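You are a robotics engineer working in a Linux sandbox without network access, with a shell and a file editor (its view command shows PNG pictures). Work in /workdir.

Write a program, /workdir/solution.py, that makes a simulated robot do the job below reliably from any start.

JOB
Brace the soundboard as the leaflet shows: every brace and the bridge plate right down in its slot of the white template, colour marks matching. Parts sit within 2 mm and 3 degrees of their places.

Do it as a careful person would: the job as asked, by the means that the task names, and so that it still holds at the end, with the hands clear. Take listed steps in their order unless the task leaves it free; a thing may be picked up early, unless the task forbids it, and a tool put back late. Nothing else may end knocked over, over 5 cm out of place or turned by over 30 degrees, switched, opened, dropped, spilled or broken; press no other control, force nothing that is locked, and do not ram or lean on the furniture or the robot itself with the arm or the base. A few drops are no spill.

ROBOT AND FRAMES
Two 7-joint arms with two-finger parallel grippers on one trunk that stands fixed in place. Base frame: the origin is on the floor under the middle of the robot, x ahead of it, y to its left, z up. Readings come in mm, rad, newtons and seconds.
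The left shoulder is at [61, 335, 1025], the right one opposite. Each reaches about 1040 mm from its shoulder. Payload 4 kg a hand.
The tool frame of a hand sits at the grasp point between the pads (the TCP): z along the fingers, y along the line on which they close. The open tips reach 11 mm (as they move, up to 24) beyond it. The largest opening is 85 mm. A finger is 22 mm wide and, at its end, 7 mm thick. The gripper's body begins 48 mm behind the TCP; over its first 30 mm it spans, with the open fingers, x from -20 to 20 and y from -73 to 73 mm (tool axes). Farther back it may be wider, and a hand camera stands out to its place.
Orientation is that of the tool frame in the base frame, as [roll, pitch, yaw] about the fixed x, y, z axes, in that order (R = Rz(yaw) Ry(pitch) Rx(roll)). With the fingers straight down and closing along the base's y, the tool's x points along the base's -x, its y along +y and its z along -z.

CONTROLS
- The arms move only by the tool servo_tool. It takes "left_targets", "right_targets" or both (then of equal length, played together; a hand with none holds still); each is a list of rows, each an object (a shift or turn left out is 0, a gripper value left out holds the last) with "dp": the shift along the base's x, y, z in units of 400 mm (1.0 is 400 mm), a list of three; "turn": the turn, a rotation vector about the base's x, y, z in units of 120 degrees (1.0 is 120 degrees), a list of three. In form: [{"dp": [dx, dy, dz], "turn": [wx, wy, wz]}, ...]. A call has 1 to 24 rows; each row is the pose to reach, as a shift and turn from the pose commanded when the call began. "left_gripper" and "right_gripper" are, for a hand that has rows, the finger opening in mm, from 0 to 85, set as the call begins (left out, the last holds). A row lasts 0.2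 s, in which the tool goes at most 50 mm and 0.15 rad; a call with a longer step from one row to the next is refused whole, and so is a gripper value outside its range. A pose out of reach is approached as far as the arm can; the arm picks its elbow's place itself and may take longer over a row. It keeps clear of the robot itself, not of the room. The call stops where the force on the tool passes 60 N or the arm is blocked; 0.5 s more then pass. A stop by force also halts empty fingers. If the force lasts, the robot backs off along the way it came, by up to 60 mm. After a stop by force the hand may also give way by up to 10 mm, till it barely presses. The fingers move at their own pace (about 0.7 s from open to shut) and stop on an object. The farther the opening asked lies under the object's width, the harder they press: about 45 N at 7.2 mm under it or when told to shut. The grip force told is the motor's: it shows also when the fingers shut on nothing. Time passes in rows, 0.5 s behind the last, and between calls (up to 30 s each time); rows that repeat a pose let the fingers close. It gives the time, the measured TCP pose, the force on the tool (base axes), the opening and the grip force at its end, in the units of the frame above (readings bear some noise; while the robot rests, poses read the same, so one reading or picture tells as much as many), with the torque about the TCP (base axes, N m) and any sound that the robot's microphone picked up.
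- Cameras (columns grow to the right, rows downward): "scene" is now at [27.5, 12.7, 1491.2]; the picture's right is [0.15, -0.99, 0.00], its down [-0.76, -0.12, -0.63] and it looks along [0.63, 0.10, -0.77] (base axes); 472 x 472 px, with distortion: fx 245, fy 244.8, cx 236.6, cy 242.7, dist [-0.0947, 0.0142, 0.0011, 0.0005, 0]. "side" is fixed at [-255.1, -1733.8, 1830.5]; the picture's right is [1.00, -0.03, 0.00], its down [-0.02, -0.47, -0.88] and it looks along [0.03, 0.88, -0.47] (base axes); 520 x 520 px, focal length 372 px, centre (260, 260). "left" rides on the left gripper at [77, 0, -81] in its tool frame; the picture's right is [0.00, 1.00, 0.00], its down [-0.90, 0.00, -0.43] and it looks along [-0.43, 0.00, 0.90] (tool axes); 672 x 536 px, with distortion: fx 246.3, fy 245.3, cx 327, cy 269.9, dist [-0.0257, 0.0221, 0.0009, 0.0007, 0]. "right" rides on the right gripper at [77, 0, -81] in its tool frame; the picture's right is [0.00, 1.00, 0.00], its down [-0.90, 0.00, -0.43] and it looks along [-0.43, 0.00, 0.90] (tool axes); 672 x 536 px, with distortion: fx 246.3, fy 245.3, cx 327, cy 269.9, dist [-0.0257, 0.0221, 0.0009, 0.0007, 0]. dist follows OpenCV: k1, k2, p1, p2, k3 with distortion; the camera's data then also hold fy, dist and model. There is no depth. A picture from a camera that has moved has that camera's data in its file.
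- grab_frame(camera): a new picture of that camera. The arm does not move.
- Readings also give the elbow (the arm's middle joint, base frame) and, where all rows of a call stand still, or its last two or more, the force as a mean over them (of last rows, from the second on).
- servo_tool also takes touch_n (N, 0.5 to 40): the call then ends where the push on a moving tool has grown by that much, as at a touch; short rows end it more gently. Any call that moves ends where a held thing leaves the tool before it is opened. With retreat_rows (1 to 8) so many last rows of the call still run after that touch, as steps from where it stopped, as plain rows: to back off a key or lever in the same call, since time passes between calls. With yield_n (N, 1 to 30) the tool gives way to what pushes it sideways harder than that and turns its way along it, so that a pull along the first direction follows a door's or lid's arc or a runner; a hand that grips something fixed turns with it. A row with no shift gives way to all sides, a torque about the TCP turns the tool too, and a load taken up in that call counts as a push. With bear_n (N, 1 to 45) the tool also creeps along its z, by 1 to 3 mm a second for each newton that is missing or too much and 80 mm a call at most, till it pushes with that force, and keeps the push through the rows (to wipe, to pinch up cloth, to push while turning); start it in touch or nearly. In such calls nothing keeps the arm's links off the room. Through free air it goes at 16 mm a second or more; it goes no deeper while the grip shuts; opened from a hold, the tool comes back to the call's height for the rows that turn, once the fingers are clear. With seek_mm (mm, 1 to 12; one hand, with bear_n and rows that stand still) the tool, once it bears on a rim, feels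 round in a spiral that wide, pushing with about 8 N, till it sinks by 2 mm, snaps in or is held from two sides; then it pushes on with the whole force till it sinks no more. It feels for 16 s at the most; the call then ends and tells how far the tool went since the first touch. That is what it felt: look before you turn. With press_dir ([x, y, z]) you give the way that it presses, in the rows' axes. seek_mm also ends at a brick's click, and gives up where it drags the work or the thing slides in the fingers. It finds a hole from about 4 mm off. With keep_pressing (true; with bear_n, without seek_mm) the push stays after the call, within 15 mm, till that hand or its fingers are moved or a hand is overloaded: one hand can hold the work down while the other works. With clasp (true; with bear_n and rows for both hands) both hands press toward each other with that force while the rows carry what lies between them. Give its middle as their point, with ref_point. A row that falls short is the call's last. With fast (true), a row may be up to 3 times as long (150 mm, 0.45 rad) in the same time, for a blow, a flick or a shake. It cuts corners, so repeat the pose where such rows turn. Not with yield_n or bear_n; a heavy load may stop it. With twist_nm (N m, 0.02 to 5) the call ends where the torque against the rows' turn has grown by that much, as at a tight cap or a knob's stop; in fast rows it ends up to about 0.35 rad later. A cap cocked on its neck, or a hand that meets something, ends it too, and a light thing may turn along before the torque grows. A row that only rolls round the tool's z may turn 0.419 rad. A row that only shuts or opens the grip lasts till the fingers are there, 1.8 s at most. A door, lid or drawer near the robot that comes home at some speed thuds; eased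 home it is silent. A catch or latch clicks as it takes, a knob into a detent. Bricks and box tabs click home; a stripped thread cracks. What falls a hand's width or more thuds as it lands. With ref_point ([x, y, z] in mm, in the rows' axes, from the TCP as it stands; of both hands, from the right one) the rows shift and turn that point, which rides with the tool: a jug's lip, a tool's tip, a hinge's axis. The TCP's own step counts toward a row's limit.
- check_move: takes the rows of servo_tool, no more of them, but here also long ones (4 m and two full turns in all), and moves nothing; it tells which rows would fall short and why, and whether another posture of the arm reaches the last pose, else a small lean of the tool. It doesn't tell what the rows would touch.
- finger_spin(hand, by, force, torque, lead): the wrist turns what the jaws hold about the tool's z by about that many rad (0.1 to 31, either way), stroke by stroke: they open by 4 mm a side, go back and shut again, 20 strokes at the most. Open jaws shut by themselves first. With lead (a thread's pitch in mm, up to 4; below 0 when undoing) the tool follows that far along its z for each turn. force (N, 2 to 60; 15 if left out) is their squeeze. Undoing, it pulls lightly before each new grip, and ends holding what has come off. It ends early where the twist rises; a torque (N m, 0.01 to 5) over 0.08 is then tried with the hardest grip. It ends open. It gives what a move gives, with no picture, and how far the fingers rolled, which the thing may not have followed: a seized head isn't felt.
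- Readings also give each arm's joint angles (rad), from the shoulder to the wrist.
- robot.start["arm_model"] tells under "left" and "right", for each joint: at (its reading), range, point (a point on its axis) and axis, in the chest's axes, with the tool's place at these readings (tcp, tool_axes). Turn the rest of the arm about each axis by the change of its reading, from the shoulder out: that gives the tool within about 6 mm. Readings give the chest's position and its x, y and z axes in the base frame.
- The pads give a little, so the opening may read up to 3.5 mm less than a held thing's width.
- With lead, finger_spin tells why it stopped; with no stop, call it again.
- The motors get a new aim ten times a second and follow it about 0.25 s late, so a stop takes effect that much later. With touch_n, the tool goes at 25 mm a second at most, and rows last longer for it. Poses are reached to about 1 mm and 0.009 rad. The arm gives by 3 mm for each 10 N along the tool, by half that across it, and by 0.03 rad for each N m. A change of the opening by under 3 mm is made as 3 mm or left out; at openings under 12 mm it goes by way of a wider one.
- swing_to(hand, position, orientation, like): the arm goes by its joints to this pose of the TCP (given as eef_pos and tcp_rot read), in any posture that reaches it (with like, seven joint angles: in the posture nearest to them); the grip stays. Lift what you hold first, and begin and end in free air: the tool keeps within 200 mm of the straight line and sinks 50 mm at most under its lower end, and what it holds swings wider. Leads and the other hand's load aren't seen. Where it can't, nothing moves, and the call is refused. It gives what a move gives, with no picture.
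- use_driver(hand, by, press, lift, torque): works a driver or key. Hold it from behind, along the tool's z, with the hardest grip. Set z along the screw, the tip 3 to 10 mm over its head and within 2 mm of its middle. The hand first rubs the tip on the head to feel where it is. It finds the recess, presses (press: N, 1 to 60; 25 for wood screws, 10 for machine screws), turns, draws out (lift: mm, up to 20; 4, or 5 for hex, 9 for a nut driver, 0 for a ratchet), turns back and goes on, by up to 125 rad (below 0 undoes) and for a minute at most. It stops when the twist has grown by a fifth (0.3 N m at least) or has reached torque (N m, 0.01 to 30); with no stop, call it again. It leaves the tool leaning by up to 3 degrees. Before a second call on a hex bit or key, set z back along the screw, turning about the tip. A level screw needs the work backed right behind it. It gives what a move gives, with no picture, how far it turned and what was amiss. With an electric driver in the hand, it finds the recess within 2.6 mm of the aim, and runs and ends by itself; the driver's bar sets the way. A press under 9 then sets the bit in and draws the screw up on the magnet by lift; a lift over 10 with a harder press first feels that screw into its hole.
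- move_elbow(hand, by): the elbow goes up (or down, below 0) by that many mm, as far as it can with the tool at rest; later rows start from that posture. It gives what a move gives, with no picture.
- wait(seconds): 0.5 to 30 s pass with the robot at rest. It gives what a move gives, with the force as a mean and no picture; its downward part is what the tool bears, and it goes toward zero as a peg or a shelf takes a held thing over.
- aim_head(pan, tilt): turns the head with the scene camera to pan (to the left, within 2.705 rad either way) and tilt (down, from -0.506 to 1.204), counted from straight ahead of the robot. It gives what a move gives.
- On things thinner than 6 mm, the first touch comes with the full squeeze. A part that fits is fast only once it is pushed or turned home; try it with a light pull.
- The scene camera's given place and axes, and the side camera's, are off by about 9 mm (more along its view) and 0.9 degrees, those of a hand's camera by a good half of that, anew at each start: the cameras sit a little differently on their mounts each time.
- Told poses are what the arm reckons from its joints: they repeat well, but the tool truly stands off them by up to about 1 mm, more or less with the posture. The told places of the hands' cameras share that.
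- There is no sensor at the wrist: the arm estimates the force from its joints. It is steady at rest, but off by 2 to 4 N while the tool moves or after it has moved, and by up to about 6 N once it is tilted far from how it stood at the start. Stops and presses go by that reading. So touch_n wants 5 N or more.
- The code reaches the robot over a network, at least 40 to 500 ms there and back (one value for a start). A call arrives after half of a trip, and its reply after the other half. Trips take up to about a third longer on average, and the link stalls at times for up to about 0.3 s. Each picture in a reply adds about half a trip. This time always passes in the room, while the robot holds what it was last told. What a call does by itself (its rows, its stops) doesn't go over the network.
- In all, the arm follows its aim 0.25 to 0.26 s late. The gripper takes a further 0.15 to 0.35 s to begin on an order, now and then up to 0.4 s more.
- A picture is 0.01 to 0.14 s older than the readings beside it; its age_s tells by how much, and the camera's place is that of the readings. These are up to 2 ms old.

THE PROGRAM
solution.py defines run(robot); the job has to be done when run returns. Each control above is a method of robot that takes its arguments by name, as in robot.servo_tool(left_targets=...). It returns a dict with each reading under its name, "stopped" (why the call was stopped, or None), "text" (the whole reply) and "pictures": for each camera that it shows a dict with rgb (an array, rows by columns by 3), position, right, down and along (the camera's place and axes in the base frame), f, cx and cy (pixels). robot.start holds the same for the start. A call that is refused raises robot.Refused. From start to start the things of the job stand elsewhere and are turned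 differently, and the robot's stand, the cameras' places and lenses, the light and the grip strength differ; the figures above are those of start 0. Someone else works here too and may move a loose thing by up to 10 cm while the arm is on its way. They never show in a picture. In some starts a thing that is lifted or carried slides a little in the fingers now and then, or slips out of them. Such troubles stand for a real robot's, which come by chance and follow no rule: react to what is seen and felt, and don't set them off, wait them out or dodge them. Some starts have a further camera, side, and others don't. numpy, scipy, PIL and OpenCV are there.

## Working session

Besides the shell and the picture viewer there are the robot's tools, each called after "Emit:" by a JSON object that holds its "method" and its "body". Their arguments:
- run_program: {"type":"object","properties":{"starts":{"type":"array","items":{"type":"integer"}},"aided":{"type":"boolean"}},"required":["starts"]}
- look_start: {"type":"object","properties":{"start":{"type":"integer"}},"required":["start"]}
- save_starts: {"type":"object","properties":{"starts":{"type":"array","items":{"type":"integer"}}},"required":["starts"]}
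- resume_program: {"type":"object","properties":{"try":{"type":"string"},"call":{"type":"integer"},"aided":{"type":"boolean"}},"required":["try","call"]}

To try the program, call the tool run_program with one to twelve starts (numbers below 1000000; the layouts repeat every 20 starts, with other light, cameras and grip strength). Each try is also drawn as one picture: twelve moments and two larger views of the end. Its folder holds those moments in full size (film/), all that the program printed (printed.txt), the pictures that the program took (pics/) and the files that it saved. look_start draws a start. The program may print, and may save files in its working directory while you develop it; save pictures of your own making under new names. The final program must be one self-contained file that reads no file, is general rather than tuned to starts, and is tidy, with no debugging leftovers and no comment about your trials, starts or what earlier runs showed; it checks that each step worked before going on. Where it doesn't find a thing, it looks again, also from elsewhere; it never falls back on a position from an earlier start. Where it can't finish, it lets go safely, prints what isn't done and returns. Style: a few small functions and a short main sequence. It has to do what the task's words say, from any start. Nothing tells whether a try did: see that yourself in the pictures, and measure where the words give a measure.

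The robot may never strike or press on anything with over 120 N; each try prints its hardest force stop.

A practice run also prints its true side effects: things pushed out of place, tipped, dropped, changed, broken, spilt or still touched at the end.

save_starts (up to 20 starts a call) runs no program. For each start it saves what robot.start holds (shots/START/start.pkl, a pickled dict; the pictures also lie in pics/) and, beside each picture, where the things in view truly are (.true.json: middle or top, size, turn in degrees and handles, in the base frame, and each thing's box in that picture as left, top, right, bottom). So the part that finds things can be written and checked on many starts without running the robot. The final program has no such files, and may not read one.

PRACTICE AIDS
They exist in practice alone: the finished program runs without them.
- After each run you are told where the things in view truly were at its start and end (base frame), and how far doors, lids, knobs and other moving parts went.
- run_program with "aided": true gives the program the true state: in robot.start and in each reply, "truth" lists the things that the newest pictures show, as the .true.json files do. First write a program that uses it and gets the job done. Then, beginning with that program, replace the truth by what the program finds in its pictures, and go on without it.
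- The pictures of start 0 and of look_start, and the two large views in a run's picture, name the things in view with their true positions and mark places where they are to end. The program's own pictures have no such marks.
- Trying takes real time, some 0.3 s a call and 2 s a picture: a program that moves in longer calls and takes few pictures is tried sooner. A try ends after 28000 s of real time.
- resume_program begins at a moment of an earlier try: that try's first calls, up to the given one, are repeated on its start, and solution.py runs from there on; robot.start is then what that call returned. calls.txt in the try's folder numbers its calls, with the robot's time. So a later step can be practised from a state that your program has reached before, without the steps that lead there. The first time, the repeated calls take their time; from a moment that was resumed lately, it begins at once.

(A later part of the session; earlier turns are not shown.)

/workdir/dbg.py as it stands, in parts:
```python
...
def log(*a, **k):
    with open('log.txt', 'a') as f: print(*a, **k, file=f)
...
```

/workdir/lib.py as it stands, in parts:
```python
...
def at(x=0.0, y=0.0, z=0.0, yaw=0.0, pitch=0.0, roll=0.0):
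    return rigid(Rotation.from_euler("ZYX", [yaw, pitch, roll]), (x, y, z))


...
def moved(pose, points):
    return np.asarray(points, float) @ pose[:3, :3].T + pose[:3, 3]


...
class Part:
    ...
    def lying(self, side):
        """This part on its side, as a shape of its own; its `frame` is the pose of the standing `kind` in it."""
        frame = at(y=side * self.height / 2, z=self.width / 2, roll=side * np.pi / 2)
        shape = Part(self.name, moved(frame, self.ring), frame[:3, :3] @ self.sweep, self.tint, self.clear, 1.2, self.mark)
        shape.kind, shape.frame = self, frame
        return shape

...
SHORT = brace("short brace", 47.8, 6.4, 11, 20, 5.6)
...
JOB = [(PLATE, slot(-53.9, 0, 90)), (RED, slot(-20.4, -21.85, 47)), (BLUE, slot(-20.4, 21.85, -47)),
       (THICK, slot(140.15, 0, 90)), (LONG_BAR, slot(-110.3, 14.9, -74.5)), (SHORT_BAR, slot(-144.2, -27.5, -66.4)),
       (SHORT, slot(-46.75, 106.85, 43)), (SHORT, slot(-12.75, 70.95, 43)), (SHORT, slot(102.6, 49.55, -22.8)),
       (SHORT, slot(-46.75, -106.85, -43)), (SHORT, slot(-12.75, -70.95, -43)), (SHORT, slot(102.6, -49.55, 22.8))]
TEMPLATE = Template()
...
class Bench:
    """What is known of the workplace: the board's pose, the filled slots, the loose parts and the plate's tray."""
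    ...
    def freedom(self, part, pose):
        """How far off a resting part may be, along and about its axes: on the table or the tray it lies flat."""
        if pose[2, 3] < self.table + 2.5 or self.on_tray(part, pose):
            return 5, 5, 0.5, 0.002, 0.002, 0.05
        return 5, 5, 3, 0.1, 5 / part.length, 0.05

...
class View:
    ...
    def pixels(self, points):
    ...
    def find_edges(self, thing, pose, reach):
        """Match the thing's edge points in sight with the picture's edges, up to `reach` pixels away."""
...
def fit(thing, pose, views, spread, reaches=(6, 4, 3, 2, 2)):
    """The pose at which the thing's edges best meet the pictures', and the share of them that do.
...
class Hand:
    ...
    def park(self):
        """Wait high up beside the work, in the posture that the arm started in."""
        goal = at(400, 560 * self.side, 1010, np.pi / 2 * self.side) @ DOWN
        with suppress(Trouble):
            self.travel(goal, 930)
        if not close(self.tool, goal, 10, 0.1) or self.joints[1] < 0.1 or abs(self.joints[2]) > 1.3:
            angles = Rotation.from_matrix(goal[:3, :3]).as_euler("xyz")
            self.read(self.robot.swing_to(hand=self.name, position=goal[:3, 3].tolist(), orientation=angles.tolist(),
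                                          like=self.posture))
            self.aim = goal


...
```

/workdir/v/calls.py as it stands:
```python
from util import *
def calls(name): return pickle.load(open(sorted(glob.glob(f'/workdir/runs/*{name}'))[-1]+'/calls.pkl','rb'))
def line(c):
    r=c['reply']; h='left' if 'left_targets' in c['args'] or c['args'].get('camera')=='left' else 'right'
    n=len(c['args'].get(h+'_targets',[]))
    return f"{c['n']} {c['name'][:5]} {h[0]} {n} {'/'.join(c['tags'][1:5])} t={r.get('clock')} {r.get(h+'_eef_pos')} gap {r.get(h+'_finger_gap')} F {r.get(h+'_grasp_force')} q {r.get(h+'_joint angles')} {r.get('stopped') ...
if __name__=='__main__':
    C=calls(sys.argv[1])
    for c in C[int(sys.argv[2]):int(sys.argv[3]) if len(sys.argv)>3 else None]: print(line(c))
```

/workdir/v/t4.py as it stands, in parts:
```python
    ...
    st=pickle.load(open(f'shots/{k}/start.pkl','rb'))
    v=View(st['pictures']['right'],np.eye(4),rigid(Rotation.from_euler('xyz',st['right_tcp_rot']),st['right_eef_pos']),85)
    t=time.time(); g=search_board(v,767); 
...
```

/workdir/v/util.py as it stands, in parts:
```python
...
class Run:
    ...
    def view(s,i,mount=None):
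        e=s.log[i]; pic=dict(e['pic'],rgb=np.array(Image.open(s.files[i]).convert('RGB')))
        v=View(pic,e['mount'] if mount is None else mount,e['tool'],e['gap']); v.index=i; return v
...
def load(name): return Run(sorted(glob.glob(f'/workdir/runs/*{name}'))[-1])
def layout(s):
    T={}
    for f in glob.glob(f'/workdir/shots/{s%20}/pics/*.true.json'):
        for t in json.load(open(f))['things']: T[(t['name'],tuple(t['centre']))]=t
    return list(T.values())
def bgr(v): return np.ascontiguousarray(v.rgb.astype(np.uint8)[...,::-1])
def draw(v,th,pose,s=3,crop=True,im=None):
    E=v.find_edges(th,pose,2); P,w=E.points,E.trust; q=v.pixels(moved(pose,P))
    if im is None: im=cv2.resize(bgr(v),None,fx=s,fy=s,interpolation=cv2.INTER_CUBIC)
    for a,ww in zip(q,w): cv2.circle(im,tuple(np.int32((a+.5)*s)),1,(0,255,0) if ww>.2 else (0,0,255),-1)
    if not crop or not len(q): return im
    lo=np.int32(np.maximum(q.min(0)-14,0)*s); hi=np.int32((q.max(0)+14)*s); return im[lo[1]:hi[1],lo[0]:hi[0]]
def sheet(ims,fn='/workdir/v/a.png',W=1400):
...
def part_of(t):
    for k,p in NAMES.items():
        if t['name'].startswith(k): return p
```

```bash
cd /workdir && cut -c1-210 runs/019_start44/log.txt; echo ------; grep -n -B7 -A3 "TROUBLE" runs/019_start43/log.txt | cut -c1-230
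```

```text
survey right [ 631.65 -303.54  739.76] [('thick u', 555, -255, 740), ('short b', 587, -368, 740), ('short b', 619, -319, 740), ('short b', 462, -321, 739), ('blue cr', 599, -192, 740), ('bridge ', 718, -307, 75
survey left [631.6  396.97 739.76] [('short b', 795, 309, 740), ('short b', 810, 396, 740), ('short b', 687, 382, 740), ('red cro', 568, 303, 740), ('short t', 496, 480, 740), ('long to', 507, 392, 740)]
  see 0.86 [-0.48 -0.32  0.04  0.01 -0.05 -1.13]  see 0.81 [ 0.93 -0.35  0.05  0.02 -0.01  4.18]
  bridge plate right grip 0.79 z 757.0 gap 27.9 F 17 [-0.12  0.44 -1.05] [-0.15 -0.08  1.1  -0.56  1.85 -1.9 ]
TROUBLE the right arm stopped: stopped in row 14 (right hand): the held thing left the tool; the commanded pose is now the measured one
survey right [601.2   84.7  739.76] [('bridge ', 601, 85, 768), ('short b', 720, -193, 740), ('short t~', 490, 312, 740)]
  see 0.47 [-0.53  0.31 -0.86 15.89 57.04 -6.67]  see 0.48 [-1.04  0.43  1.82 41.38 58.9  -9.47]TROUBLE the bridge plate is not between the fingers
survey left [601.6   85.7  739.76] [('short t', 491, 311, 740), ('short b', 810, 396, 740), ('short b', 795, 309, 740), ('short b~', 689, 292, 740)]
survey left [601.65  31.46 739.76] [('short b', 795, 309, 740), ('short b~', 450, 316, 740)]
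survey left [631.65 381.46 739.76] [('short b', 811, 396, 740), ('short b', 687, 382, 740), ('short b', 796, 309, 740), ('red cro', 569, 303, 740), ('long to', 508, 392, 740), ('short t', 496, 480, 740)]
survey right [ 631.65 -318.54  739.76] [('thick u', 555, -255, 741), ('short b', 619, -319, 740), ('short b', 587, -367, 740), ('short b', 462, -321, 740), ('blue cr', 599, -191, 740), ('short b~', 843, -166, 7
survey left [511.65 261.46 739.76] [('short b', 687, 383, 740), ('short b', 811, 397, 740), ('red cro', 569, 303, 740), ('short b', 795, 309, 740), ('short t', 492, 382, 740), ('short b', 557, 426, 740)]
survey right [ 511.65 -198.54  739.76] [('short b', 463, -322, 740), ('short b', 620, -320, 740), ('thick u', 555, -256, 740), ('short b', 588, -368, 740), ('short b', 479, -191, 740), ('short t', 677, -192, 74
TROUBLE the bridge plate was not found
survey right [ 512.8  -198.4   739.76] [('short b', 463, -322, 740), ('short b~', 587, -370, 740), ('short b', 620, -320, 740), ('thick u', 555, -256, 740), ('blue cr', 599, -192, 740)]
survey right [601.65  31.46 739.76] [('bridge ', 602, 86, 764), ('short b', 478, -191, 740), ('short b~', 720, -195, 740)]
TROUBLE no room
TROUBLE no room
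TROUBLE no room
TROUBLE no room
TROUBLE no room
TROUBLE no room
TROUBLE no room
------
15-  see 0.88 [ 0.28 -0.05  0.06  0.   -0.12 -1.92]  see 0.89 [-0.07 -0.04  0.31 -0.02 -0.69 -1.58]
16-  blue cross brace right grip 0.80 z 740.3 gap 8.0 F 8 [ 0.28 -1.27 -5.02] [-0.61 -0.08  0.51 -1.07  1.78  0.04]
17-  held 0.76 [  0.15  -0.03   1.76   0.54 -12.48   0.24]
18-   down [-0.92  0.97  3.55  1.19  1.45 -0.99]
19-  released 0.30 [ 0.27  1.46  0.   -1.24 -0.01  8.61] felt 3.26
20-  released 0.30 [ 0.27  1.46  0.   -1.24 -0.01  8.61] felt 3.06
21-  released 0.30 [ 0.27  1.46  0.   -1.24 -0.01  8.61] felt 3.26
22:TROUBLE the blue cross brace is not right down in its slot
23-survey right [473.1  102.2  740.08] [('blue cr', 475, 102, 765)]
24-  see 0.90 [ 0.32  0.69  1.99 34.29  4.71  2.1 ]  see 0.86 [ 0.15  0.58  1.44 53.43  4.19  1.27]
25-  blue cross brace left grip 0.77 z 766.8 gap 8.0 F 8 [ 0.08  0.1  -0.69] [ 0.03 -0.14  0.02 -3.36 -1.82 -4.83]
--
27-  see 0.87 [ 0.29 -0.31  0.27 -0.08 -0.38 12.73]  see 0.88 [ 0.34 -0.35  0.45 -0.07 -0.45 12.55]
28-  blue cross brace left grip 0.77 z 740.5 gap 8.0 F 9 [0.06 0.25 0.79] [-0.24 -0.2  -0.34 -4.61 -2.42  1.34]
29-  held 0.74 [  0.32  -0.02   1.64   0.11 -11.37   0.25]
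30-   down [-0.29  0.44  1.25  5.67  3.37  1.8 ]
31-  released 0.89 [ 0.25 -0.01  0.01 -1.14  0.04 -0.31] felt -0.78
32-  see 1.00 [ 0.03  0.28 -0.39 -0.17  0.12 -0.77]  see 1.00 [ 0.2   0.28 -0.26 -0.23  0.1  -0.81]
33-  thick upper brace right grip 1.00 z 739.6 gap 12.0 F 8 [0.2  0.7  0.13] [-0.72 -0.19  0.55 -6.63 -4.28 -0.17]
34:TROUBLE the right arm stopped: stopped in row 11 (right hand): the held thing left the tool; the commanded pose is now the measured one
35-survey right [ 436.   -150.9   740.08] [('thick u', 436, -163, 757), ('short b', 523, -303, 740), ('short b~', 423, -320, 740), ('short b~', 323, -301, 740)]
36-  see 1.00 [ 0.91 -0.28 -1.19  7.61 15.98 -1.55]  see 1.00 [  0.78  -0.36  -1.14 -20.57  14.38  -1.61]
37-  thick upper brace right grip 0.83 z 756.0 gap 12.0 F 7 [-0.07  0.45  2.43] [-0.44 -0.06 -0.21  4.71  0.98 -1.37]
--
47-   down [ 0.59 -0.53 -0.29 -1.   -7.79 -6.08]
48-  released 1.00 [ 1.04 -0.25 -0.03  5.57  0.23 -2.41] felt -0.80
49-  see 1.00 [ 0.86 -1.3   0.4  -0.05 -0.17  0.73]  see 0.88 [ 1.7  -1.16  0.56 -0.02 -0.24  0.73]
50-  short tone bar left grip 1.00 z 740.0 gap 6.7 F 6 [ 0.16 -0.35  5.33] [ 0.32 -0.2   0.08 -1.63  1.35  1.95]
51-  held 0.86 [  0.13   0.02  -1.3   -0.13 -27.86  -0.17]
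52-   down [ 0.53  0.11 -0.03  3.09 -1.5   4.63]
53-  released 1.00 [-0.09  0.25 -0.03  3.34  0.23  3.02] felt -0.83
54:  see 0.57 [-0.36 -0.54 -0.   -0.   -0.   12.15]  see 0.60 [-0.3  -0.52  0.   -0.02  0.09 14.14]TROUBLE the short brace is not between the fingers
55:  see 0.57 [-0.34 -3.13  0.01  0.   -0.01  3.64]  see 0.57 [-0.41 -2.68 -0.04 -0.01  0.05  4.78]TROUBLE the short brace is not between the fingers
56-survey right [ 314.3  -290.4   740.08] [('short b', 325, -299, 741), ('short b', 524, -303, 740), ('short b', 423, -321, 740)]
57-  see 1.00 [ 0.15  0.03 -0.19 -0.    0.07 -4.71]  see 0.98 [ 0.18  0.15 -0.3   0.03  0.18 -6.2 ]
58-  short brace right grip 1.00 z 740.6 gap 6.3 F 8 [ 0.07 -0.51  1.16] [ 1.24 -0.03 -0.45  0.65 -5.61  1.23]
```

```bash
cd /workdir && grep -A3 "TROUBLE" runs/019_start50/log.txt | cut -c1-250 | head -30; cat > v/show.py <<'E'
from util import *
PARTS={p.name:p for p,_ in JOB}
def shape(name,frame):
    p=PARTS[name]
    return p if frame is None or frame[2,2]>.5 else p.lying(int(np.sign(frame[2,1])))
def overlay(r,i,s=1,crop=False):
    e=r.log[i]; n=e['notes']; v=r.view(i); im=cv2.resize(bgr(v),None,fx=s,fy=s,interpolation=cv2.INTER_CUBIC)
    if n.get('board') is not None and not crop and 'things' not in n: im=draw(v,TEMPLATE,n['board'],s,False,im)
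    for name,frame,pose in n.get('things',[]): im=draw(v,shape(name,frame),pose,s,False,im)
    if 'pose' in n: im=draw(v,shape(n['part'],n.get('frame')),n['pose'],s,crop,im)
    im=np.ascontiguousarray(im); cv2.putText(im,str(i%len(r.log)),(3,14),0,.5,(255,255,255),1); return im
if __name__=='__main__':
    r=load(sys.argv[1]); a=sys.argv[2:]
    if not a: print(' '.join(f"{i}:{e['tags'][0][:4]}{'/'+e['notes']['part'][:7] if 'part' in e['notes'] else ''}" for i,e in enumerate(r.log)))
    else:
        crop=a[0]=='c'; sheet([overlay(r,int(i),2 if crop else 1,crop) for i in a[crop:]])
E
cd v; python show.py 019_start44; python show.py 019_start50 | cut -c1-900
```

```text
  see 0.88 [ 0.2   0.03 -0.01 -0.07  0.31 -0.54]  see 0.41 [ 0.2   0.03 -0.01 -0.09  0.38 -0.54]TROUBLE the blue cross brace is no longer where it was seen
survey right [ 593.2  -143.4   739.47] [('thick u', 539, -225, 739), ('short b', 480, -181, 740), ('short b', 481, -269, 740), ('short b', 442, -312, 740), ('blue cr', 646, -170, 739)]
  see 0.88 [ 0.1   0.67 -0.27  0.03  0.5  -1.8 ]  see 0.89 [ 0.28  0.79 -0.16  0.04  0.57 -1.57]
  blue cross brace right grip 0.78 z 739.0 gap 8.1 F 29 [ 0.15  0.09 -0.63] [-0.47 -0.09  0.05 -2.09 -0.62  0.34]
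--
TROUBLE the right arm stopped: it fell short
survey right [623.7  101.1  739.47] [('long to', 668, 142, 768), ('short t', 568, 50, 768)]
survey right [601.93  81.28 739.47] [('short b', 480, -181, 740), ('long to', 582, 62, 769), ('long to', 667, 142, 768)]
survey right [ 631.93 -268.72  739.47] [('thick u', 539, -224, 740), ('short b', 441, -312, 740), ('short b', 481, -269, 740), ('short b', 480, -181, 740)]
--
TROUBLE the blue cross brace was not found
survey left [512.   311.4  739.47] [('short b', 691, 472, 739), ('short b', 726, 397, 740), ('short b', 638, 454, 739), ('short t', 526, 422, 739), ('short b~', 569, 488, 740), ('short t', 679, 155, 767)]
survey left [601.93  81.28 739.47] [('long to', 667, 143, 767), ('short t', 567, 49, 768)]
survey left [631.93 431.28 739.47] [('short t', 526, 422, 740), ('short b', 638, 454, 740), ('short b', 726, 396, 739), ('short b', 691, 471, 740), ('long to', 538, 539, 740)]
--
TROUBLE the blue cross brace was not found
survey right [ 511.9  -148.4   739.47] [('short b', 536, 20, 767), ('thick u', 539, -225, 739), ('short b', 481, -269, 740), ('short b', 480, -181, 740), ('short b', 442, -312, 740)]
survey right [601.93  81.28 739.47] [('short b', 480, -182, 740), ('long to', 582, 62, 768), ('long to', 668, 142, 767)]
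survey right [ 631.93 -268.72  739.47] [('thick u', 539, -224, 741), ('short b', 441, -312, 740), ('short b', 481, -269, 740), ('short b', 480, -181, 740)]
--
TROUBLE the blue cross brace was not found
survey left [511.4  310.4  739.47] [('short b', 690, 472, 739), ('short b', 726, 397, 740), ('short b', 638, 454, 739), ('short t', 526, 422, 740), ('short b~', 569, 488, 740), ('short t~', 681, 154, 765)]
survey left [601.93  81.28 739.47] [('long to', 667, 143, 767), ('long to', 580, 61, 768)]
survey left [631.93 431.28 739.47] [('short t', 526, 422, 741), ('short b', 638, 454, 740), ('short b', 690, 471, 740), ('short b', 726, 396, 740), ('long to', 538, 539, 740)]
--
TROUBLE the blue cross brace was not found
survey right [ 512.8  -148.5   739.47] [('short b', 536, 20, 767), ('thick u', 539, -224, 739), ('short b', 480, -181, 740), ('short b', 481, -269, 739), ('short b', 442, -312, 739)]
survey right [601.93  81.28 739.47] [('short b', 480, -182, 740), ('blue cr', 624, 101, 765)]
  see 0.88 [ -0.65  -0.97  -1.82 -15.31   9.88  -0.21]  see 0.89 [ -0.99  -0.95  -2.1  -18.04   2.41   0.09]
0:find 1:cali 2:cali 3:cali 4:cali 5:cali 6:surv 7:surv 8:cali 9:cali 10:cali 11:cali 12:cali 13:surv 14:surv 15:loca/bridge  16:loca/bridge  17:pick/bridge  18:surv 19:surv 20:surv 21:loca/bridge  22:loca/bridge  23:pick 24:surv 25:surv 26:surv 27:surv 28:surv 29:surv 30:surv 31:surv 32:surv 33:surv 34:surv 35:surv 36:surv 37:surv 38:surv 39:surv 40:surv 41:surv 42:surv 43:surv 44:surv 45:surv 46:surv 47:surv
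0:find 1:cali 2:cali 3:cali 4:cali 5:cali 6:surv 7:surv 8:cali 9:cali 10:cali 11:cali 12:cali 13:surv 14:surv 15:loca/bridge  16:loca/bridge  17:pick/bridge  18:sigh/bridge  19:sigh 20:sigh/bridge  21:loca/red cro 22:loca/red cro 23:pick/red cro 24:sigh/red cro 25:sigh 26:sigh/red cro 27:loca/blue cr 28:loca/blue cr 29:surv 30:surv 31:surv 32:loca/blue cr 33:loca/blue cr 34:pick/blue cr 35:sigh/blue cr 36:sigh 37:surv 38:surv 39:surv 40:surv 41:surv 42:surv 43:surv 44:surv 45:surv 46:surv 47:surv 48:surv 49:surv 50:surv 51:surv 52:surv 53:surv 54:surv 55:surv 56:surv 57:surv 58:surv 59:surv 60:surv 61:surv 62:surv 63:surv 64:surv 65:surv 66:surv 67:surv 68:surv 69:surv 70:surv 71:surv 72:surv 73:surv 74:surv 75:surv 76:surv 77:surv 78:surv 79:surv 80:surv 81:surv 82:surv 83:surv 84:surv 85:surv 86:surv 87:surv 88:surv 89:surv 90:surv 91:surv 92:surv 93:surv 94:surv 95:surv 96:surv 97:sur
```

```bash
cd /workdir/v; python show.py 019_start44 c 18 20 21 22; python - <<'E'
from calls import *
C=calls('019_start50')
for k,c in enumerate(C):
    if 'let_go' in c['tags'] and c['name']=='wait':
        for d in C[k-4:k+1]: print(line(d)[:230])
        print()
        if k>200: break
E
```

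```text
141 grab_ r 0 pick/insert/fit_part/run t=None None gap None F None q None None
142 servo r 4 go/locate/pick/insert t=244.7 [593.9, -142.9, 794.4] gap 14.0 F 0.1 q [0.358, 0.913, 0.073, 1.264, -0.093, 1.052, 2.866] None
143 wait r 0 pick/insert/fit_part/run t=245.8 [593.0, -143.1, 793.7] gap 14.0 F 0.1 q [0.358, 0.913, 0.072, 1.267, -0.093, 1.049, 2.866] None
144 grab_ r 0 pick/insert/fit_part/run t=None None gap None F None q None None
145 wait r 0 let_go/fit_part/run/run t=247.4 [593.0, -143.1, 793.6] gap 14.0 F 0.0 q [0.358, 0.913, 0.072, 1.267, -0.093, 1.049, 2.866] None

179 servo r 20 lower_brace/insert/fit_part/run t=306.3 [625.1, 103.0, 791.8] gap 8.1 F 29.4 q [0.805, 1.173, 0.508, 0.745, -0.508, 1.216, 0.3] None
180 wait r 0 lower_brace/insert/fit_part/run t=307.5 [625.1, 103.0, 791.8] gap 8.1 F 28.8 q [0.803, 1.175, 0.508, 0.742, -0.508, 1.22, 0.3] None
181 servo r 1 set_gap/insert/fit_part/run t=309.2 [625.0, 102.9, 792.0] gap 14.8 F 0.0 q [0.803, 1.173, 0.506, 0.744, -0.506, 1.218, 0.3] None
182 servo r 3 go/press_home/insert/fit_part t=310.6 [623.9, 101.2, 808.8] gap 14.8 F 0.0 q [0.796, 1.154, 0.504, 0.726, -0.497, 1.258, 0.295] None
183 wait r 0 let_go/fit_part/run/run t=311.8 [623.8, 101.2, 808.3] gap 14.8 F 0.0 q [0.796, 1.155, 0.504, 0.726, -0.499, 1.258, 0.295] None

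239 grab_ l 0 find/fit_part/run/run t=None None gap None F None q None None
240 servo l 2 go/travel/survey/find t=427.1 [511.9, 312.5, 939.6] gap 0.0 F 28.9 q [0.161, 0.44, 0.182, 1.655, -0.091, 1.054, 1.62] None
241 wait r 0 find/fit_part/run/run t=428.3 [400.3, -559.0, 1010.8] gap 0.0 F 28.9 q [-0.14, 0.298, 0.609, 1.669, -0.183, 1.229, 2.358] None
242 grab_ l 0 find/fit_part/run/run t=None None gap None F None q None None
243 wait r 0 let_go/fit_part/run/run t=438.8 [400.2, -559.0, 1010.8] gap 0.0 F 28.7 q [-0.14, 0.298, 0.609, 1.669, -0.183, 1.229, 2.358] None
```

View /workdir/v/a.png

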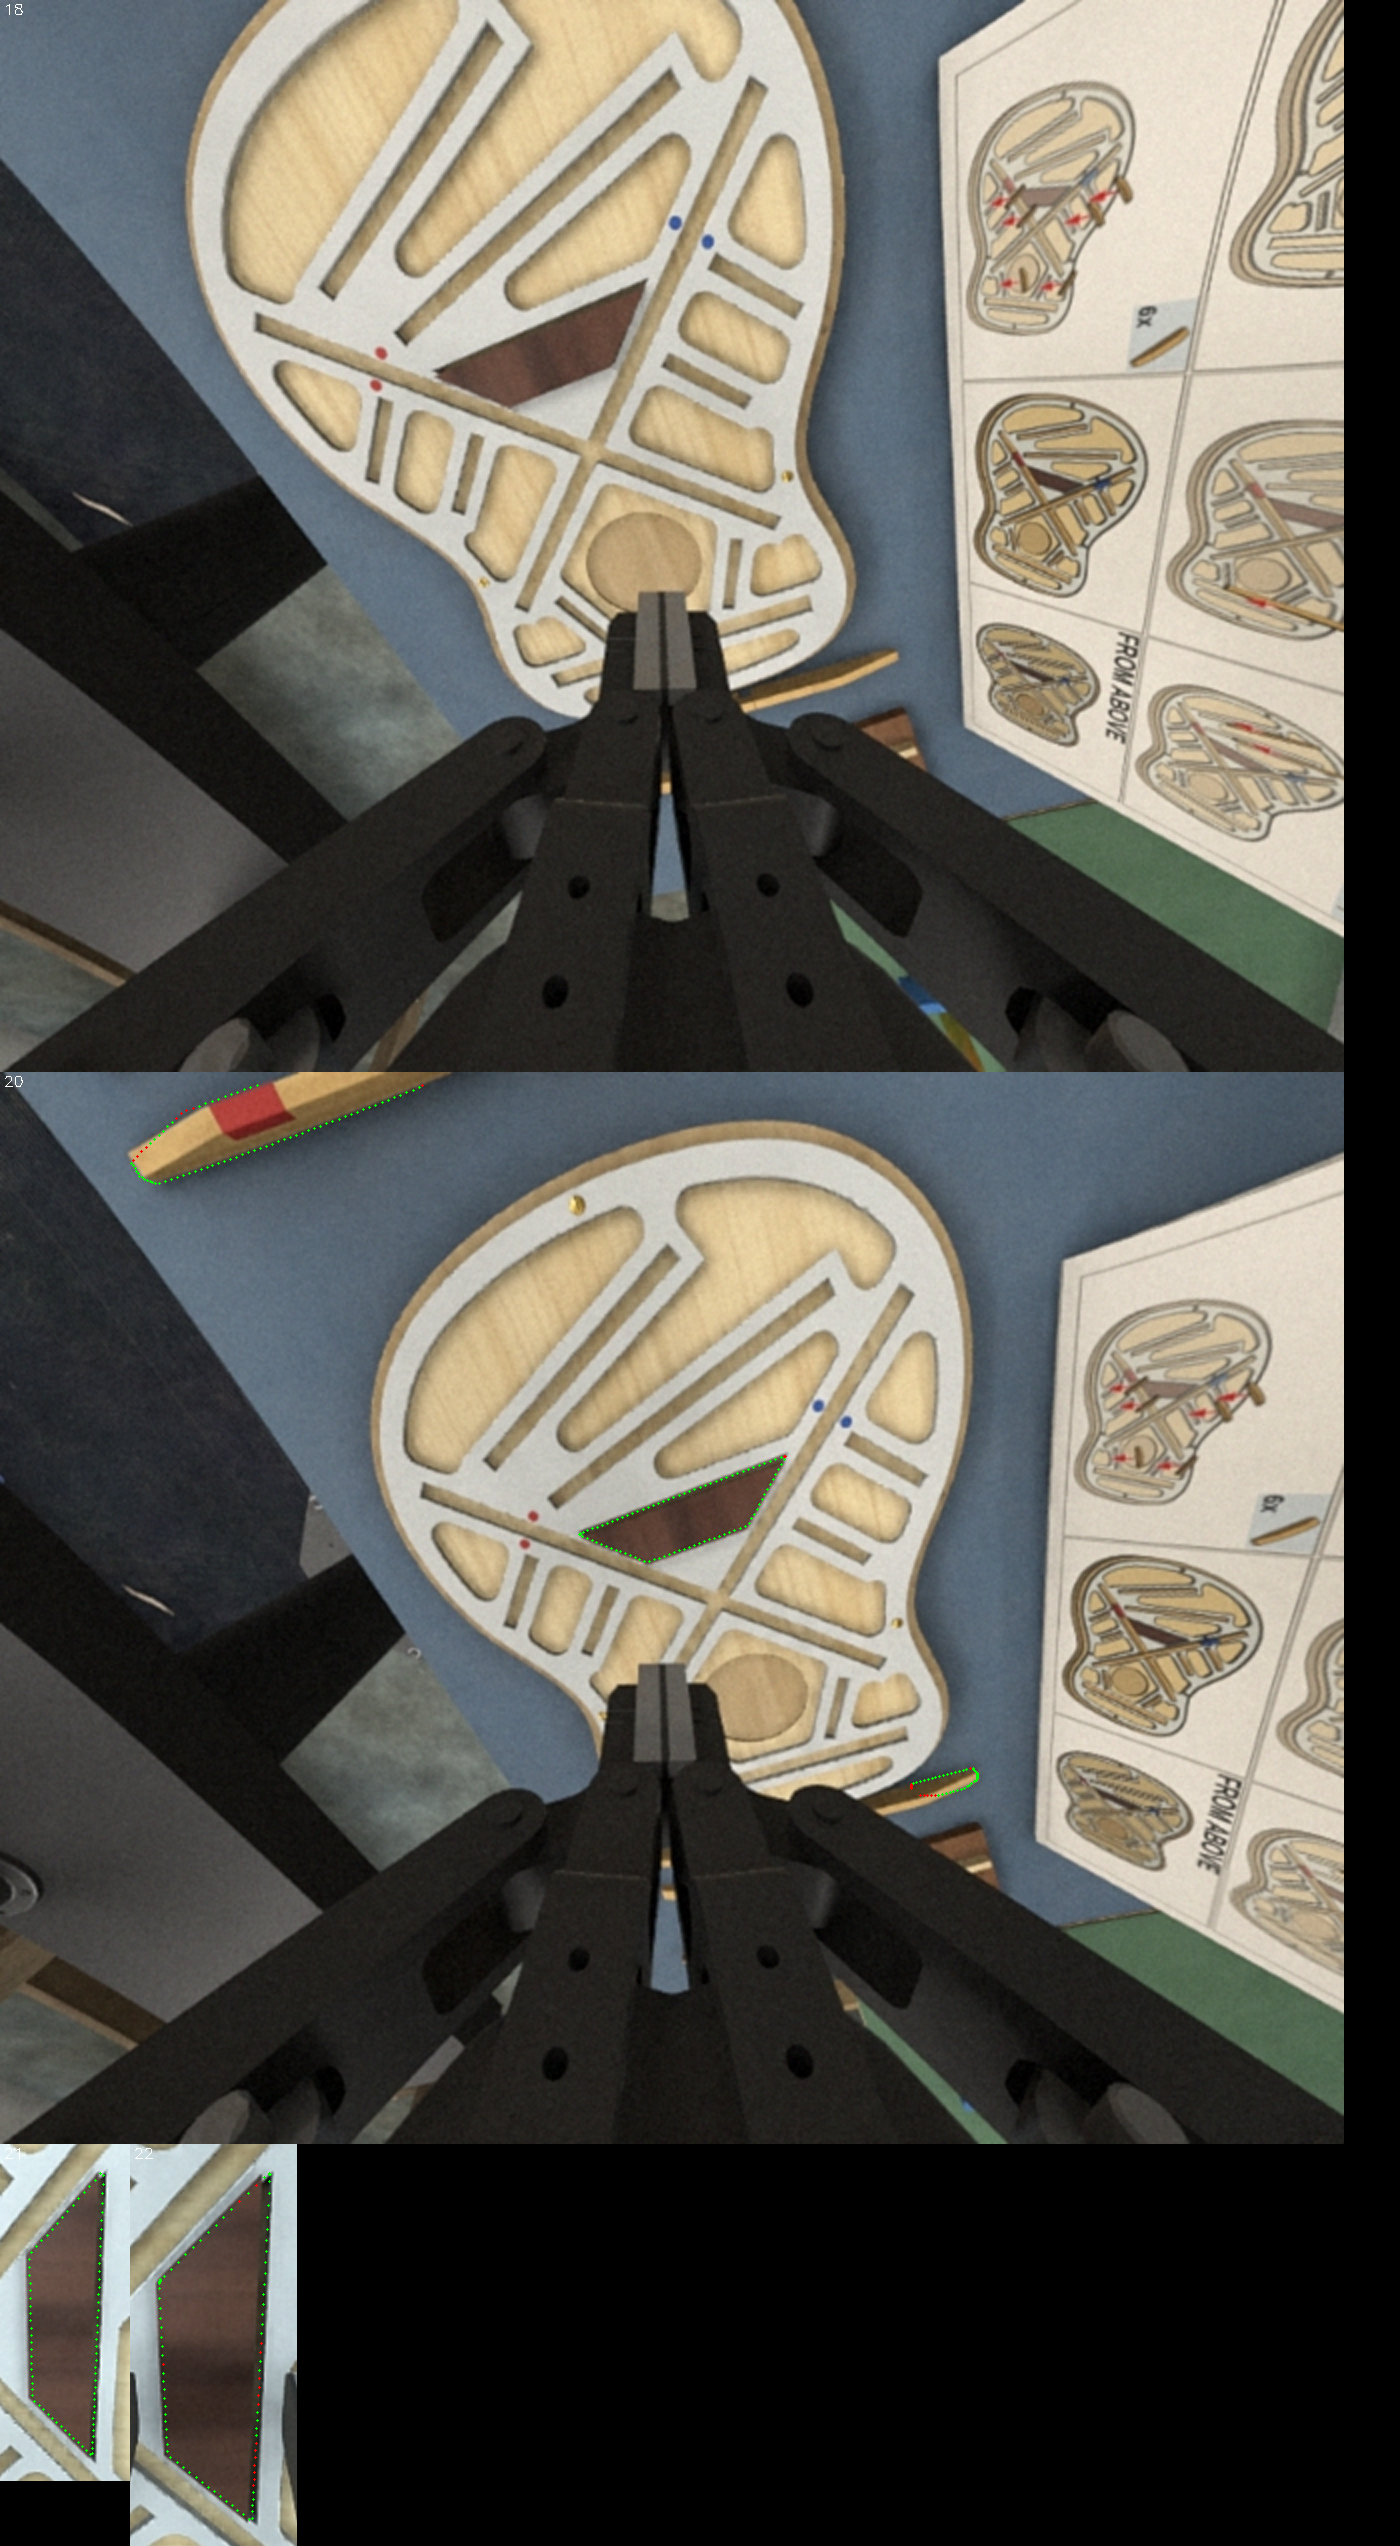

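```bash
cd /workdir/v; grep -B6 "fell short" ../runs/019_start50/log.txt | cut -c1-150; python - <<'E'
from calls import *
C=calls('019_start50')
for c in C[173:182]: 
    a=c['args'].get('right_targets'); print(c['n'],c['tags'][1:3],np.array(a[-1]['dp'])*400 if a else '',c['reply'].get('right_eef_pos'),c['reply'].get('right_contact_force'),c['reply']['stopped'] if 'stopped' in c['reply'] else '')
print(C[178]['reply']['text'][:700])
import collections,re
for n in ('019_start43','019_start50','019_start52'):
    C=calls(n); print(collections.Counter(re.sub(r'[\d.]+','#',str(c['reply'].get('stopped')))[:150] for c in C), [ (c['n'],c['tags'][1:3]) for c in C if c['name']=='swing_to'])
    for h in ('left','right'):
        q=np.array([c['reply'][h+'_joint angles'] for c in C if h+'_joint angles' in c['reply']]); print(h,q.min(0),q.max(0))
E
grep -A9 "blue cross brace right grip" ../runs/019_start52/log.txt | cut -c1-150;  grep "felt" ../runs/019_start{43,50,52}/log.txt | awk '{printf "%s ", $NF}'
```

```text
survey right [ 593.2  -143.4   739.47] [('thick u', 539, -225, 739), ('short b', 480, -181, 740), ('short b', 481, -269, 740), ('short b', 442, -312, 
  see 0.88 [ 0.1   0.67 -0.27  0.03  0.5  -1.8 ]  see 0.89 [ 0.28  0.79 -0.16  0.04  0.57 -1.57]
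  blue cross brace right grip 0.78 z 739.0 gap 8.1 F 29 [ 0.15  0.09 -0.63] [-0.47 -0.09  0.05 -2.09 -0.62  0.34]
  held 0.78 [ 0.05  0.03 -0.79 -0.38 16.89 -0.98]
   down [-1.64  0.38  5.87  5.18  3.57  0.73]
   down [-1.09  0.04  1.47  0.2   6.57 -0.83]
TROUBLE the right arm stopped: it fell short
174 ['go', 'hover'] [  0.19  -0.91 -13.97] [625.2, 102.5, 801.2] [0.9, -1.1, 1.8] None
175 ['hover', 'insert']  [625.2, 102.5, 801.5] [0.8, -1.0, 1.9] None
176 ['hover', 'insert']  None None None
177 ['lower_brace', 'insert'] [  0.09   0.09 -13.44] [625.7, 103.3, 796.2] [0.1, -1.6, 9.9] None
178 ['lower_brace', 'insert']  [625.7, 103.3, 796.2] [0.1, -1.4, 9.7] None
179 ['lower_brace', 'insert'] [-1.31 -0.8  -5.  ] [625.1, 103.0, 791.8] [-0.5, -1.4, 12.9] None
180 ['lower_brace', 'insert']  [625.1, 103.0, 791.8] [-0.1, -1.3, 12.7] None
181 ['set_gap', 'insert'] [0. 0. 0.] [625.0, 102.9, 792.0] [1.0, -0.7, 1.9] None
182 ['go', 'press_home'] [ 0.02 -0.09 26.21] [623.9, 101.2, 808.8] [1.1, -1.5, -0.6] None
clock: 306.3
left_eef_pos: [399.3, 560.1, 1009.9]
left_tcp_rot: [3.142, -0.002, -1.57]
left_contact_force: [0.3, 0.6, -0.1]
left_wrist_torque: [-0.26, -0.15, 0.03]
left_finger_gap: 0.0
left_grasp_force: 28.8
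left_joint angles: [-0.36, 0.281, 0.316, 1.658, -0.094, 1.218, 2.267]
left_elbow: [168.9, 376.9, 1428.9]
right_eef_pos: [625.1, 103.0, 791.8]
right_tcp_rot: [3.138, -0.092, 0.749]
right_contact_force: [-0.5, -1.4, 12.9]
right_wrist_torque: [-0.06, 0.17, 0.06]
right_finger_gap: 8.1
right_grasp_force: 29.4
right_joint angles: [0.805, 1.173, 0.508, 0.745, -0.508, 1.216, 0.3]
right_elbow: [334.0, -54.0, 1185.0]
right joints allow a turn about the tool's z of: [3.491, -2.967]
chest position: 
Counter({'None': 577, "stopped in row # (left hand): the force on the tool changed by as much as was asked; the commanded pose now lies on the row's line, as far along as th": 12, "stopped in row # (right hand): the force on the tool changed by as much as was asked; the commanded pose now lies on the row's line, as far along as t": 11, 'stopped in row # (right hand): the held thing left the tool; the commanded pose is now the measured one': 1}) []
left [-0.78  0.17 -0.59  0.76 -1.    0.26 -2.68] [1.33 1.09 1.17 2.32 0.6  1.42 2.93]
right [-0.81 -0.12 -0.93  0.51 -1.07  0.14 -1.93] [1.59 1.18 1.21 2.48 0.92 1.6  2.83]
Counter({'None': 798, "stopped in row # (left hand): the force on the tool changed by as much as was asked; the commanded pose now lies on the row's line, as far along as th": 11, "stopped in row # (right hand): the force on the tool changed by as much as was asked; the commanded pose now lies on the row's line, as far along as t": 7}) []
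left [-0.77  0.27 -0.61  0.47 -0.82  0.63 -2.57] [0.96 1.17 0.95 1.84 0.55 1.72 3.05]
right [-0.32  0.28 -0.38  0.43 -1.23  0.5  -1.95] [1.1  1.33 1.   2.14 0.35 1.92 2.93]
Counter({'None': 456, "stopped in row # (right hand): the force on the tool changed by as much as was asked; the commanded pose now lies on the row's line, as far along as t": 8, "stopped in row # (left hand): the force on the tool changed by as much as was asked; the commanded pose now lies on the row's line, as far along as th": 7}) []
left [-0.83  0.28 -0.66  0.44 -0.83  0.62 -2.44] [0.83 1.31 0.86 1.83 0.59 1.72 3.  ]
right [-0.6   0.25 -0.43  0.44 -0.81  0.43 -1.96] [0.98 1.3  0.64 2.16 0.49 1.76 2.87]
  blue cross brace right grip 0.73 z 740.3 gap 8.1 F 25 [-0.04 -0.55  0.85] [ 0.47  0.01  0.72 -3.62 -0.85  0.28]
  held 0.72 [ 0.04 -0.03  0.47  0.42 -2.26  0.38]
   down [ 0.16  0.49  1.72  0.93  0.97 -3.23]
  released 0.90 [-0.02  0.07  0.01 -0.6   0.05 -1.5 ] felt -0.62
  see 1.00 [ 0.51 -0.42 -0.17  0.21  0.17 -1.31]  see 1.00 [ 0.76 -0.48 -0.03  0.26  0.21 -1.61]
  thick upper brace right grip 0.50 z 739.6 gap 12.1 F 19 [0.02 0.18 0.26] [ 0.7   0.03  0.07 -0.38  2.32 -1.9 ]
  held 1.00 [ -1.    -0.01  -0.55   0.17 -13.9    0.3 ]
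   down [ 0.71  0.06  1.83 -0.67 -0.56  4.48]
  released 1.00 [-0.28 -0.01 -0.02 -2.48  0.19  2.69] felt 0.08
  see 1.00 [ 0.24 -0.34 -0.21  0.05  0.16  0.65]  see 1.00 [ 0.45 -0.4  -0.07  0.05  0.14  0.06]
-0.47 -0.77 3.26 3.06 3.26 -0.78 0.24 -0.80 -0.83 -0.37 -0.46 -0.73 -0.56 -0.68 0.09 -0.67 -0.70 -0.70 -0.12 -0.73 -0.80 -0.64 -0.21 -0.11 -0.64 -0.47 -0.57 -0.19 -0.89 -0.62 0.08 -0.65 -0.82 -0.60 -0.15 -0.25 -0.60 -1.18 -0.94 
```

```bash
cd /workdir/v; python - <<'E'
from calls import *
C=calls('019_start50')
print(C[176]['reply']['stopped'])
for k in (180,181):
    t=C[k]['reply']['text']; print([np.round(np.array(r['dp'])*400,1).tolist() for r in C[k]['args']['right_targets']], {a:b for a,b in C[k]['args'].items() if 'targ' not in a}); print([l for l in t.split('\n') if not l.startswith(('left_','right_','chest','head','clock'))])
print([np.round(np.array(r['dp'])*400,1).tolist() for r in C[178]['args']['right_targets']][-3:])
E
sed -n 175,185p ../runs/019_start50/calls.txt | cut -c1-250
```

```text
None
[[0.0, 0.0, 0.0]] {'right_gripper': 15.0}
["right joints allow a turn about the tool's z of: [3.491, -2.967]"]
[[0.0, -0.0, 8.7], [0.0, -0.1, 17.5], [0.0, -0.1, 26.2]] {}
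["right joints allow a turn about the tool's z of: [3.491, -2.967]"]
[[0.2, 0.1, -5.0], [-1.3, 0.8, -5.0], [-1.3, -0.8, -5.0]]
175 297.3 s wait
176 297.5 s grab_frame
177 300.4 s servo_tool
178 301.6 s wait
179 306.3 s servo_tool
180 307.5 s wait
181 309.2 s servo_tool
182 310.6 s servo_tool
183 311.8 s wait
184 313.1 s servo_tool
185 314.4 s servo_tool
```

```bash
cd /workdir/v; python - <<'E'
from calls import *
import collections,re
cnt=collections.Counter()
for d in sorted(glob.glob('/workdir/runs/01[4-9]*/calls.pkl')):
    for c in pickle.load(open(d,'rb')):
        for l in c['reply'].get('text','').split('\n'):
            if c['name']!='grab_frame' and not l.startswith(('left_','right_','chest','head','clock','left joints','right joints','truth')): cnt[re.sub(r'-?[\d.]+','#',l.replace('left hand','H').replace('right hand','H'))[:330]]+=1
for k,v in cnt.most_common(12): print(v,k)
E
```

```text
218 stopped in row # (H): the force on the tool changed by as much as was asked; the commanded pose now lies on the row's line, as far along as the tool got
28 stopped in row # (H): the held thing left the tool; the commanded pose is now the measured one
7 H out of reach, approached as far as the arm can: row # (row #: joint #, # at its end (# is at the shoulder); short by # mm and # rad)
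2 H out of reach, approached as far as the arm can: row # (row #: joint # at its end (# is at the shoulder); short by # mm and # rad)
1 heard: thud, thud
```

```bash
cd /workdir/v; cat > t24.py <<'E'
from util import *
def soft(part,pose,views,s=0.6):
    out=[];ac=[]
    for v in views:
        E=v.find_edges(part,pose,2); m=((v.pixels(moved(pose,E.points))-E.pixels)*E.normals).sum(1); out.append(np.exp(-(m/s)**2/2)*E.trust); ac.append(E.across)
    out=np.concatenate(out); ac=np.concatenate(ac); return out.mean()
for name in ('019_start43','019_start44','019_start50'):
    r=load(name); T=layout(r.start)
    for i,e in enumerate(r.log):
        n=e['notes']
        if 'things' in n and 'find' in e['tags'] and i<60:
            views=[r.view(k) for k in (i-2,i-1,i)]; bench=Bench(n['board'])
            for nm,fr,pose in n['things']:
                if nm!='short brace' or min(np.linalg.norm(np.array(t['centre'][:2])-pose[:2,3]) for t in T if part_of(t) is SHORT)>8: continue
                o=f"{name[-2:]} {i} d={np.linalg.norm((pose[:3,3]-n['middle'])[:2]):.0f} "
                for sh,t in ((SHORT,0),(SHORT.lying(1),0),(SHORT.lying(1),np.pi)):
                    p,s=fit(sh,pose@at(yaw=t),views,bench.freedom(sh,pose)); o+=f" | {s:.2f} {soft(sh,p,views):.2f}"
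                print(o)
E
python t24.py | head -40
```

```text
43 50 d=175  | 0.99 0.92 | 0.99 0.75 | 0.72 0.55
43 50 d=170  | 0.91 0.89 | 0.92 0.78 | 0.78 0.59
43 50 d=188  | 0.83 0.83 | 0.81 0.54 | 0.83 0.71
44 26 d=374  | 0.92 0.92 | 0.77 0.42 | 0.88 0.22
44 26 d=296  | 0.90 0.84 | 0.83 0.53 | 0.90 0.70
44 29 d=339  | 0.89 0.79 | 0.58 0.54 | 0.89 0.71
44 32 d=180  | 1.00 0.85 | 0.71 0.60 | 0.59 0.53
44 32 d=56  | 1.00 0.93 | 0.67 0.67 | 0.65 0.62
44 32 d=180  | 0.99 0.84 | 0.64 0.54 | 0.62 0.49
44 35 d=12  | 1.00 0.90 | 0.64 0.66 | 0.62 0.65
44 35 d=66  | 0.98 0.82 | 0.61 0.64 | 0.67 0.59
44 35 d=170  | 0.93 0.57 | 0.59 0.47 | 0.55 0.43
44 38 d=214  | 1.00 0.80 | 0.90 0.58 | 0.58 0.39
44 38 d=328  | 0.96 0.85 | 0.80 0.60 | 0.54 0.28
44 38 d=288  | 0.95 0.87 | 0.67 0.43 | 0.63 0.40
44 41 d=132  | 1.00 0.85 | 0.70 0.45 | 0.67 0.47
44 41 d=162  | 1.00 0.94 | 0.91 0.80 | 0.73 0.57
44 41 d=186  | 0.91 0.77 | 0.67 0.44 | 0.91 0.59
44 44 d=133  | 1.00 0.85 | 0.70 0.49 | 0.67 0.48
44 44 d=187  | 0.97 0.78 | 0.97 0.59 | 0.75 0.48
44 44 d=162  | 0.97 0.93 | 0.91 0.77 | 0.86 0.55
50 31 d=119  | 0.97 0.68 | 0.61 0.50 | 0.70 0.48
50 31 d=169  | 0.93 0.73 | 0.90 0.60 | 0.78 0.48
50 31 d=227  | 0.90 0.85 | 0.78 0.63 | 0.89 0.81
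50 42 d=289  | 0.90 0.88 | 0.92 0.77 | 0.90 0.86
50 45 d=196  | 1.00 0.69 | 0.66 0.50 | 0.78 0.48
50 45 d=151  | 1.00 0.86 | 0.79 0.45 | 0.65 0.28
50 45 d=176  | 0.97 0.83 | 0.68 0.39 | 0.67 0.44
50 48 d=100  | 1.00 0.86 | 0.63 0.56 | 0.63 0.56
50 48 d=71  | 1.00 0.86 | 0.66 0.62 | 0.67 0.53
50 48 d=23  | 1.00 0.83 | 0.61 0.57 | 0.63 0.59
50 51 d=124  | 0.99 0.85 | 0.84 0.63 | 0.67 0.49
50 51 d=45  | 0.93 0.81 | 0.59 0.60 | 0.57 0.60
50 51 d=178  | 0.86 0.85 | 0.86 0.60 | 0.84 0.80
50 54 d=241  | 0.99 0.76 | 0.93 0.59 | 0.69 0.39
50 54 d=231  | 0.94 0.86 | 0.68 0.43 | 0.69 0.27
50 54 d=191  | 0.92 0.84 | 0.77 0.50 | 0.92 0.68
50 57 d=240  | 1.00 0.76 | 1.00 0.58 | 0.71 0.43
50 57 d=230  | 0.92 0.80 | 0.68 0.41 | 0.59 0.20
50 57 d=190  | 0.90 0.81 | 0.78 0.49 | 0.89 0.65
```

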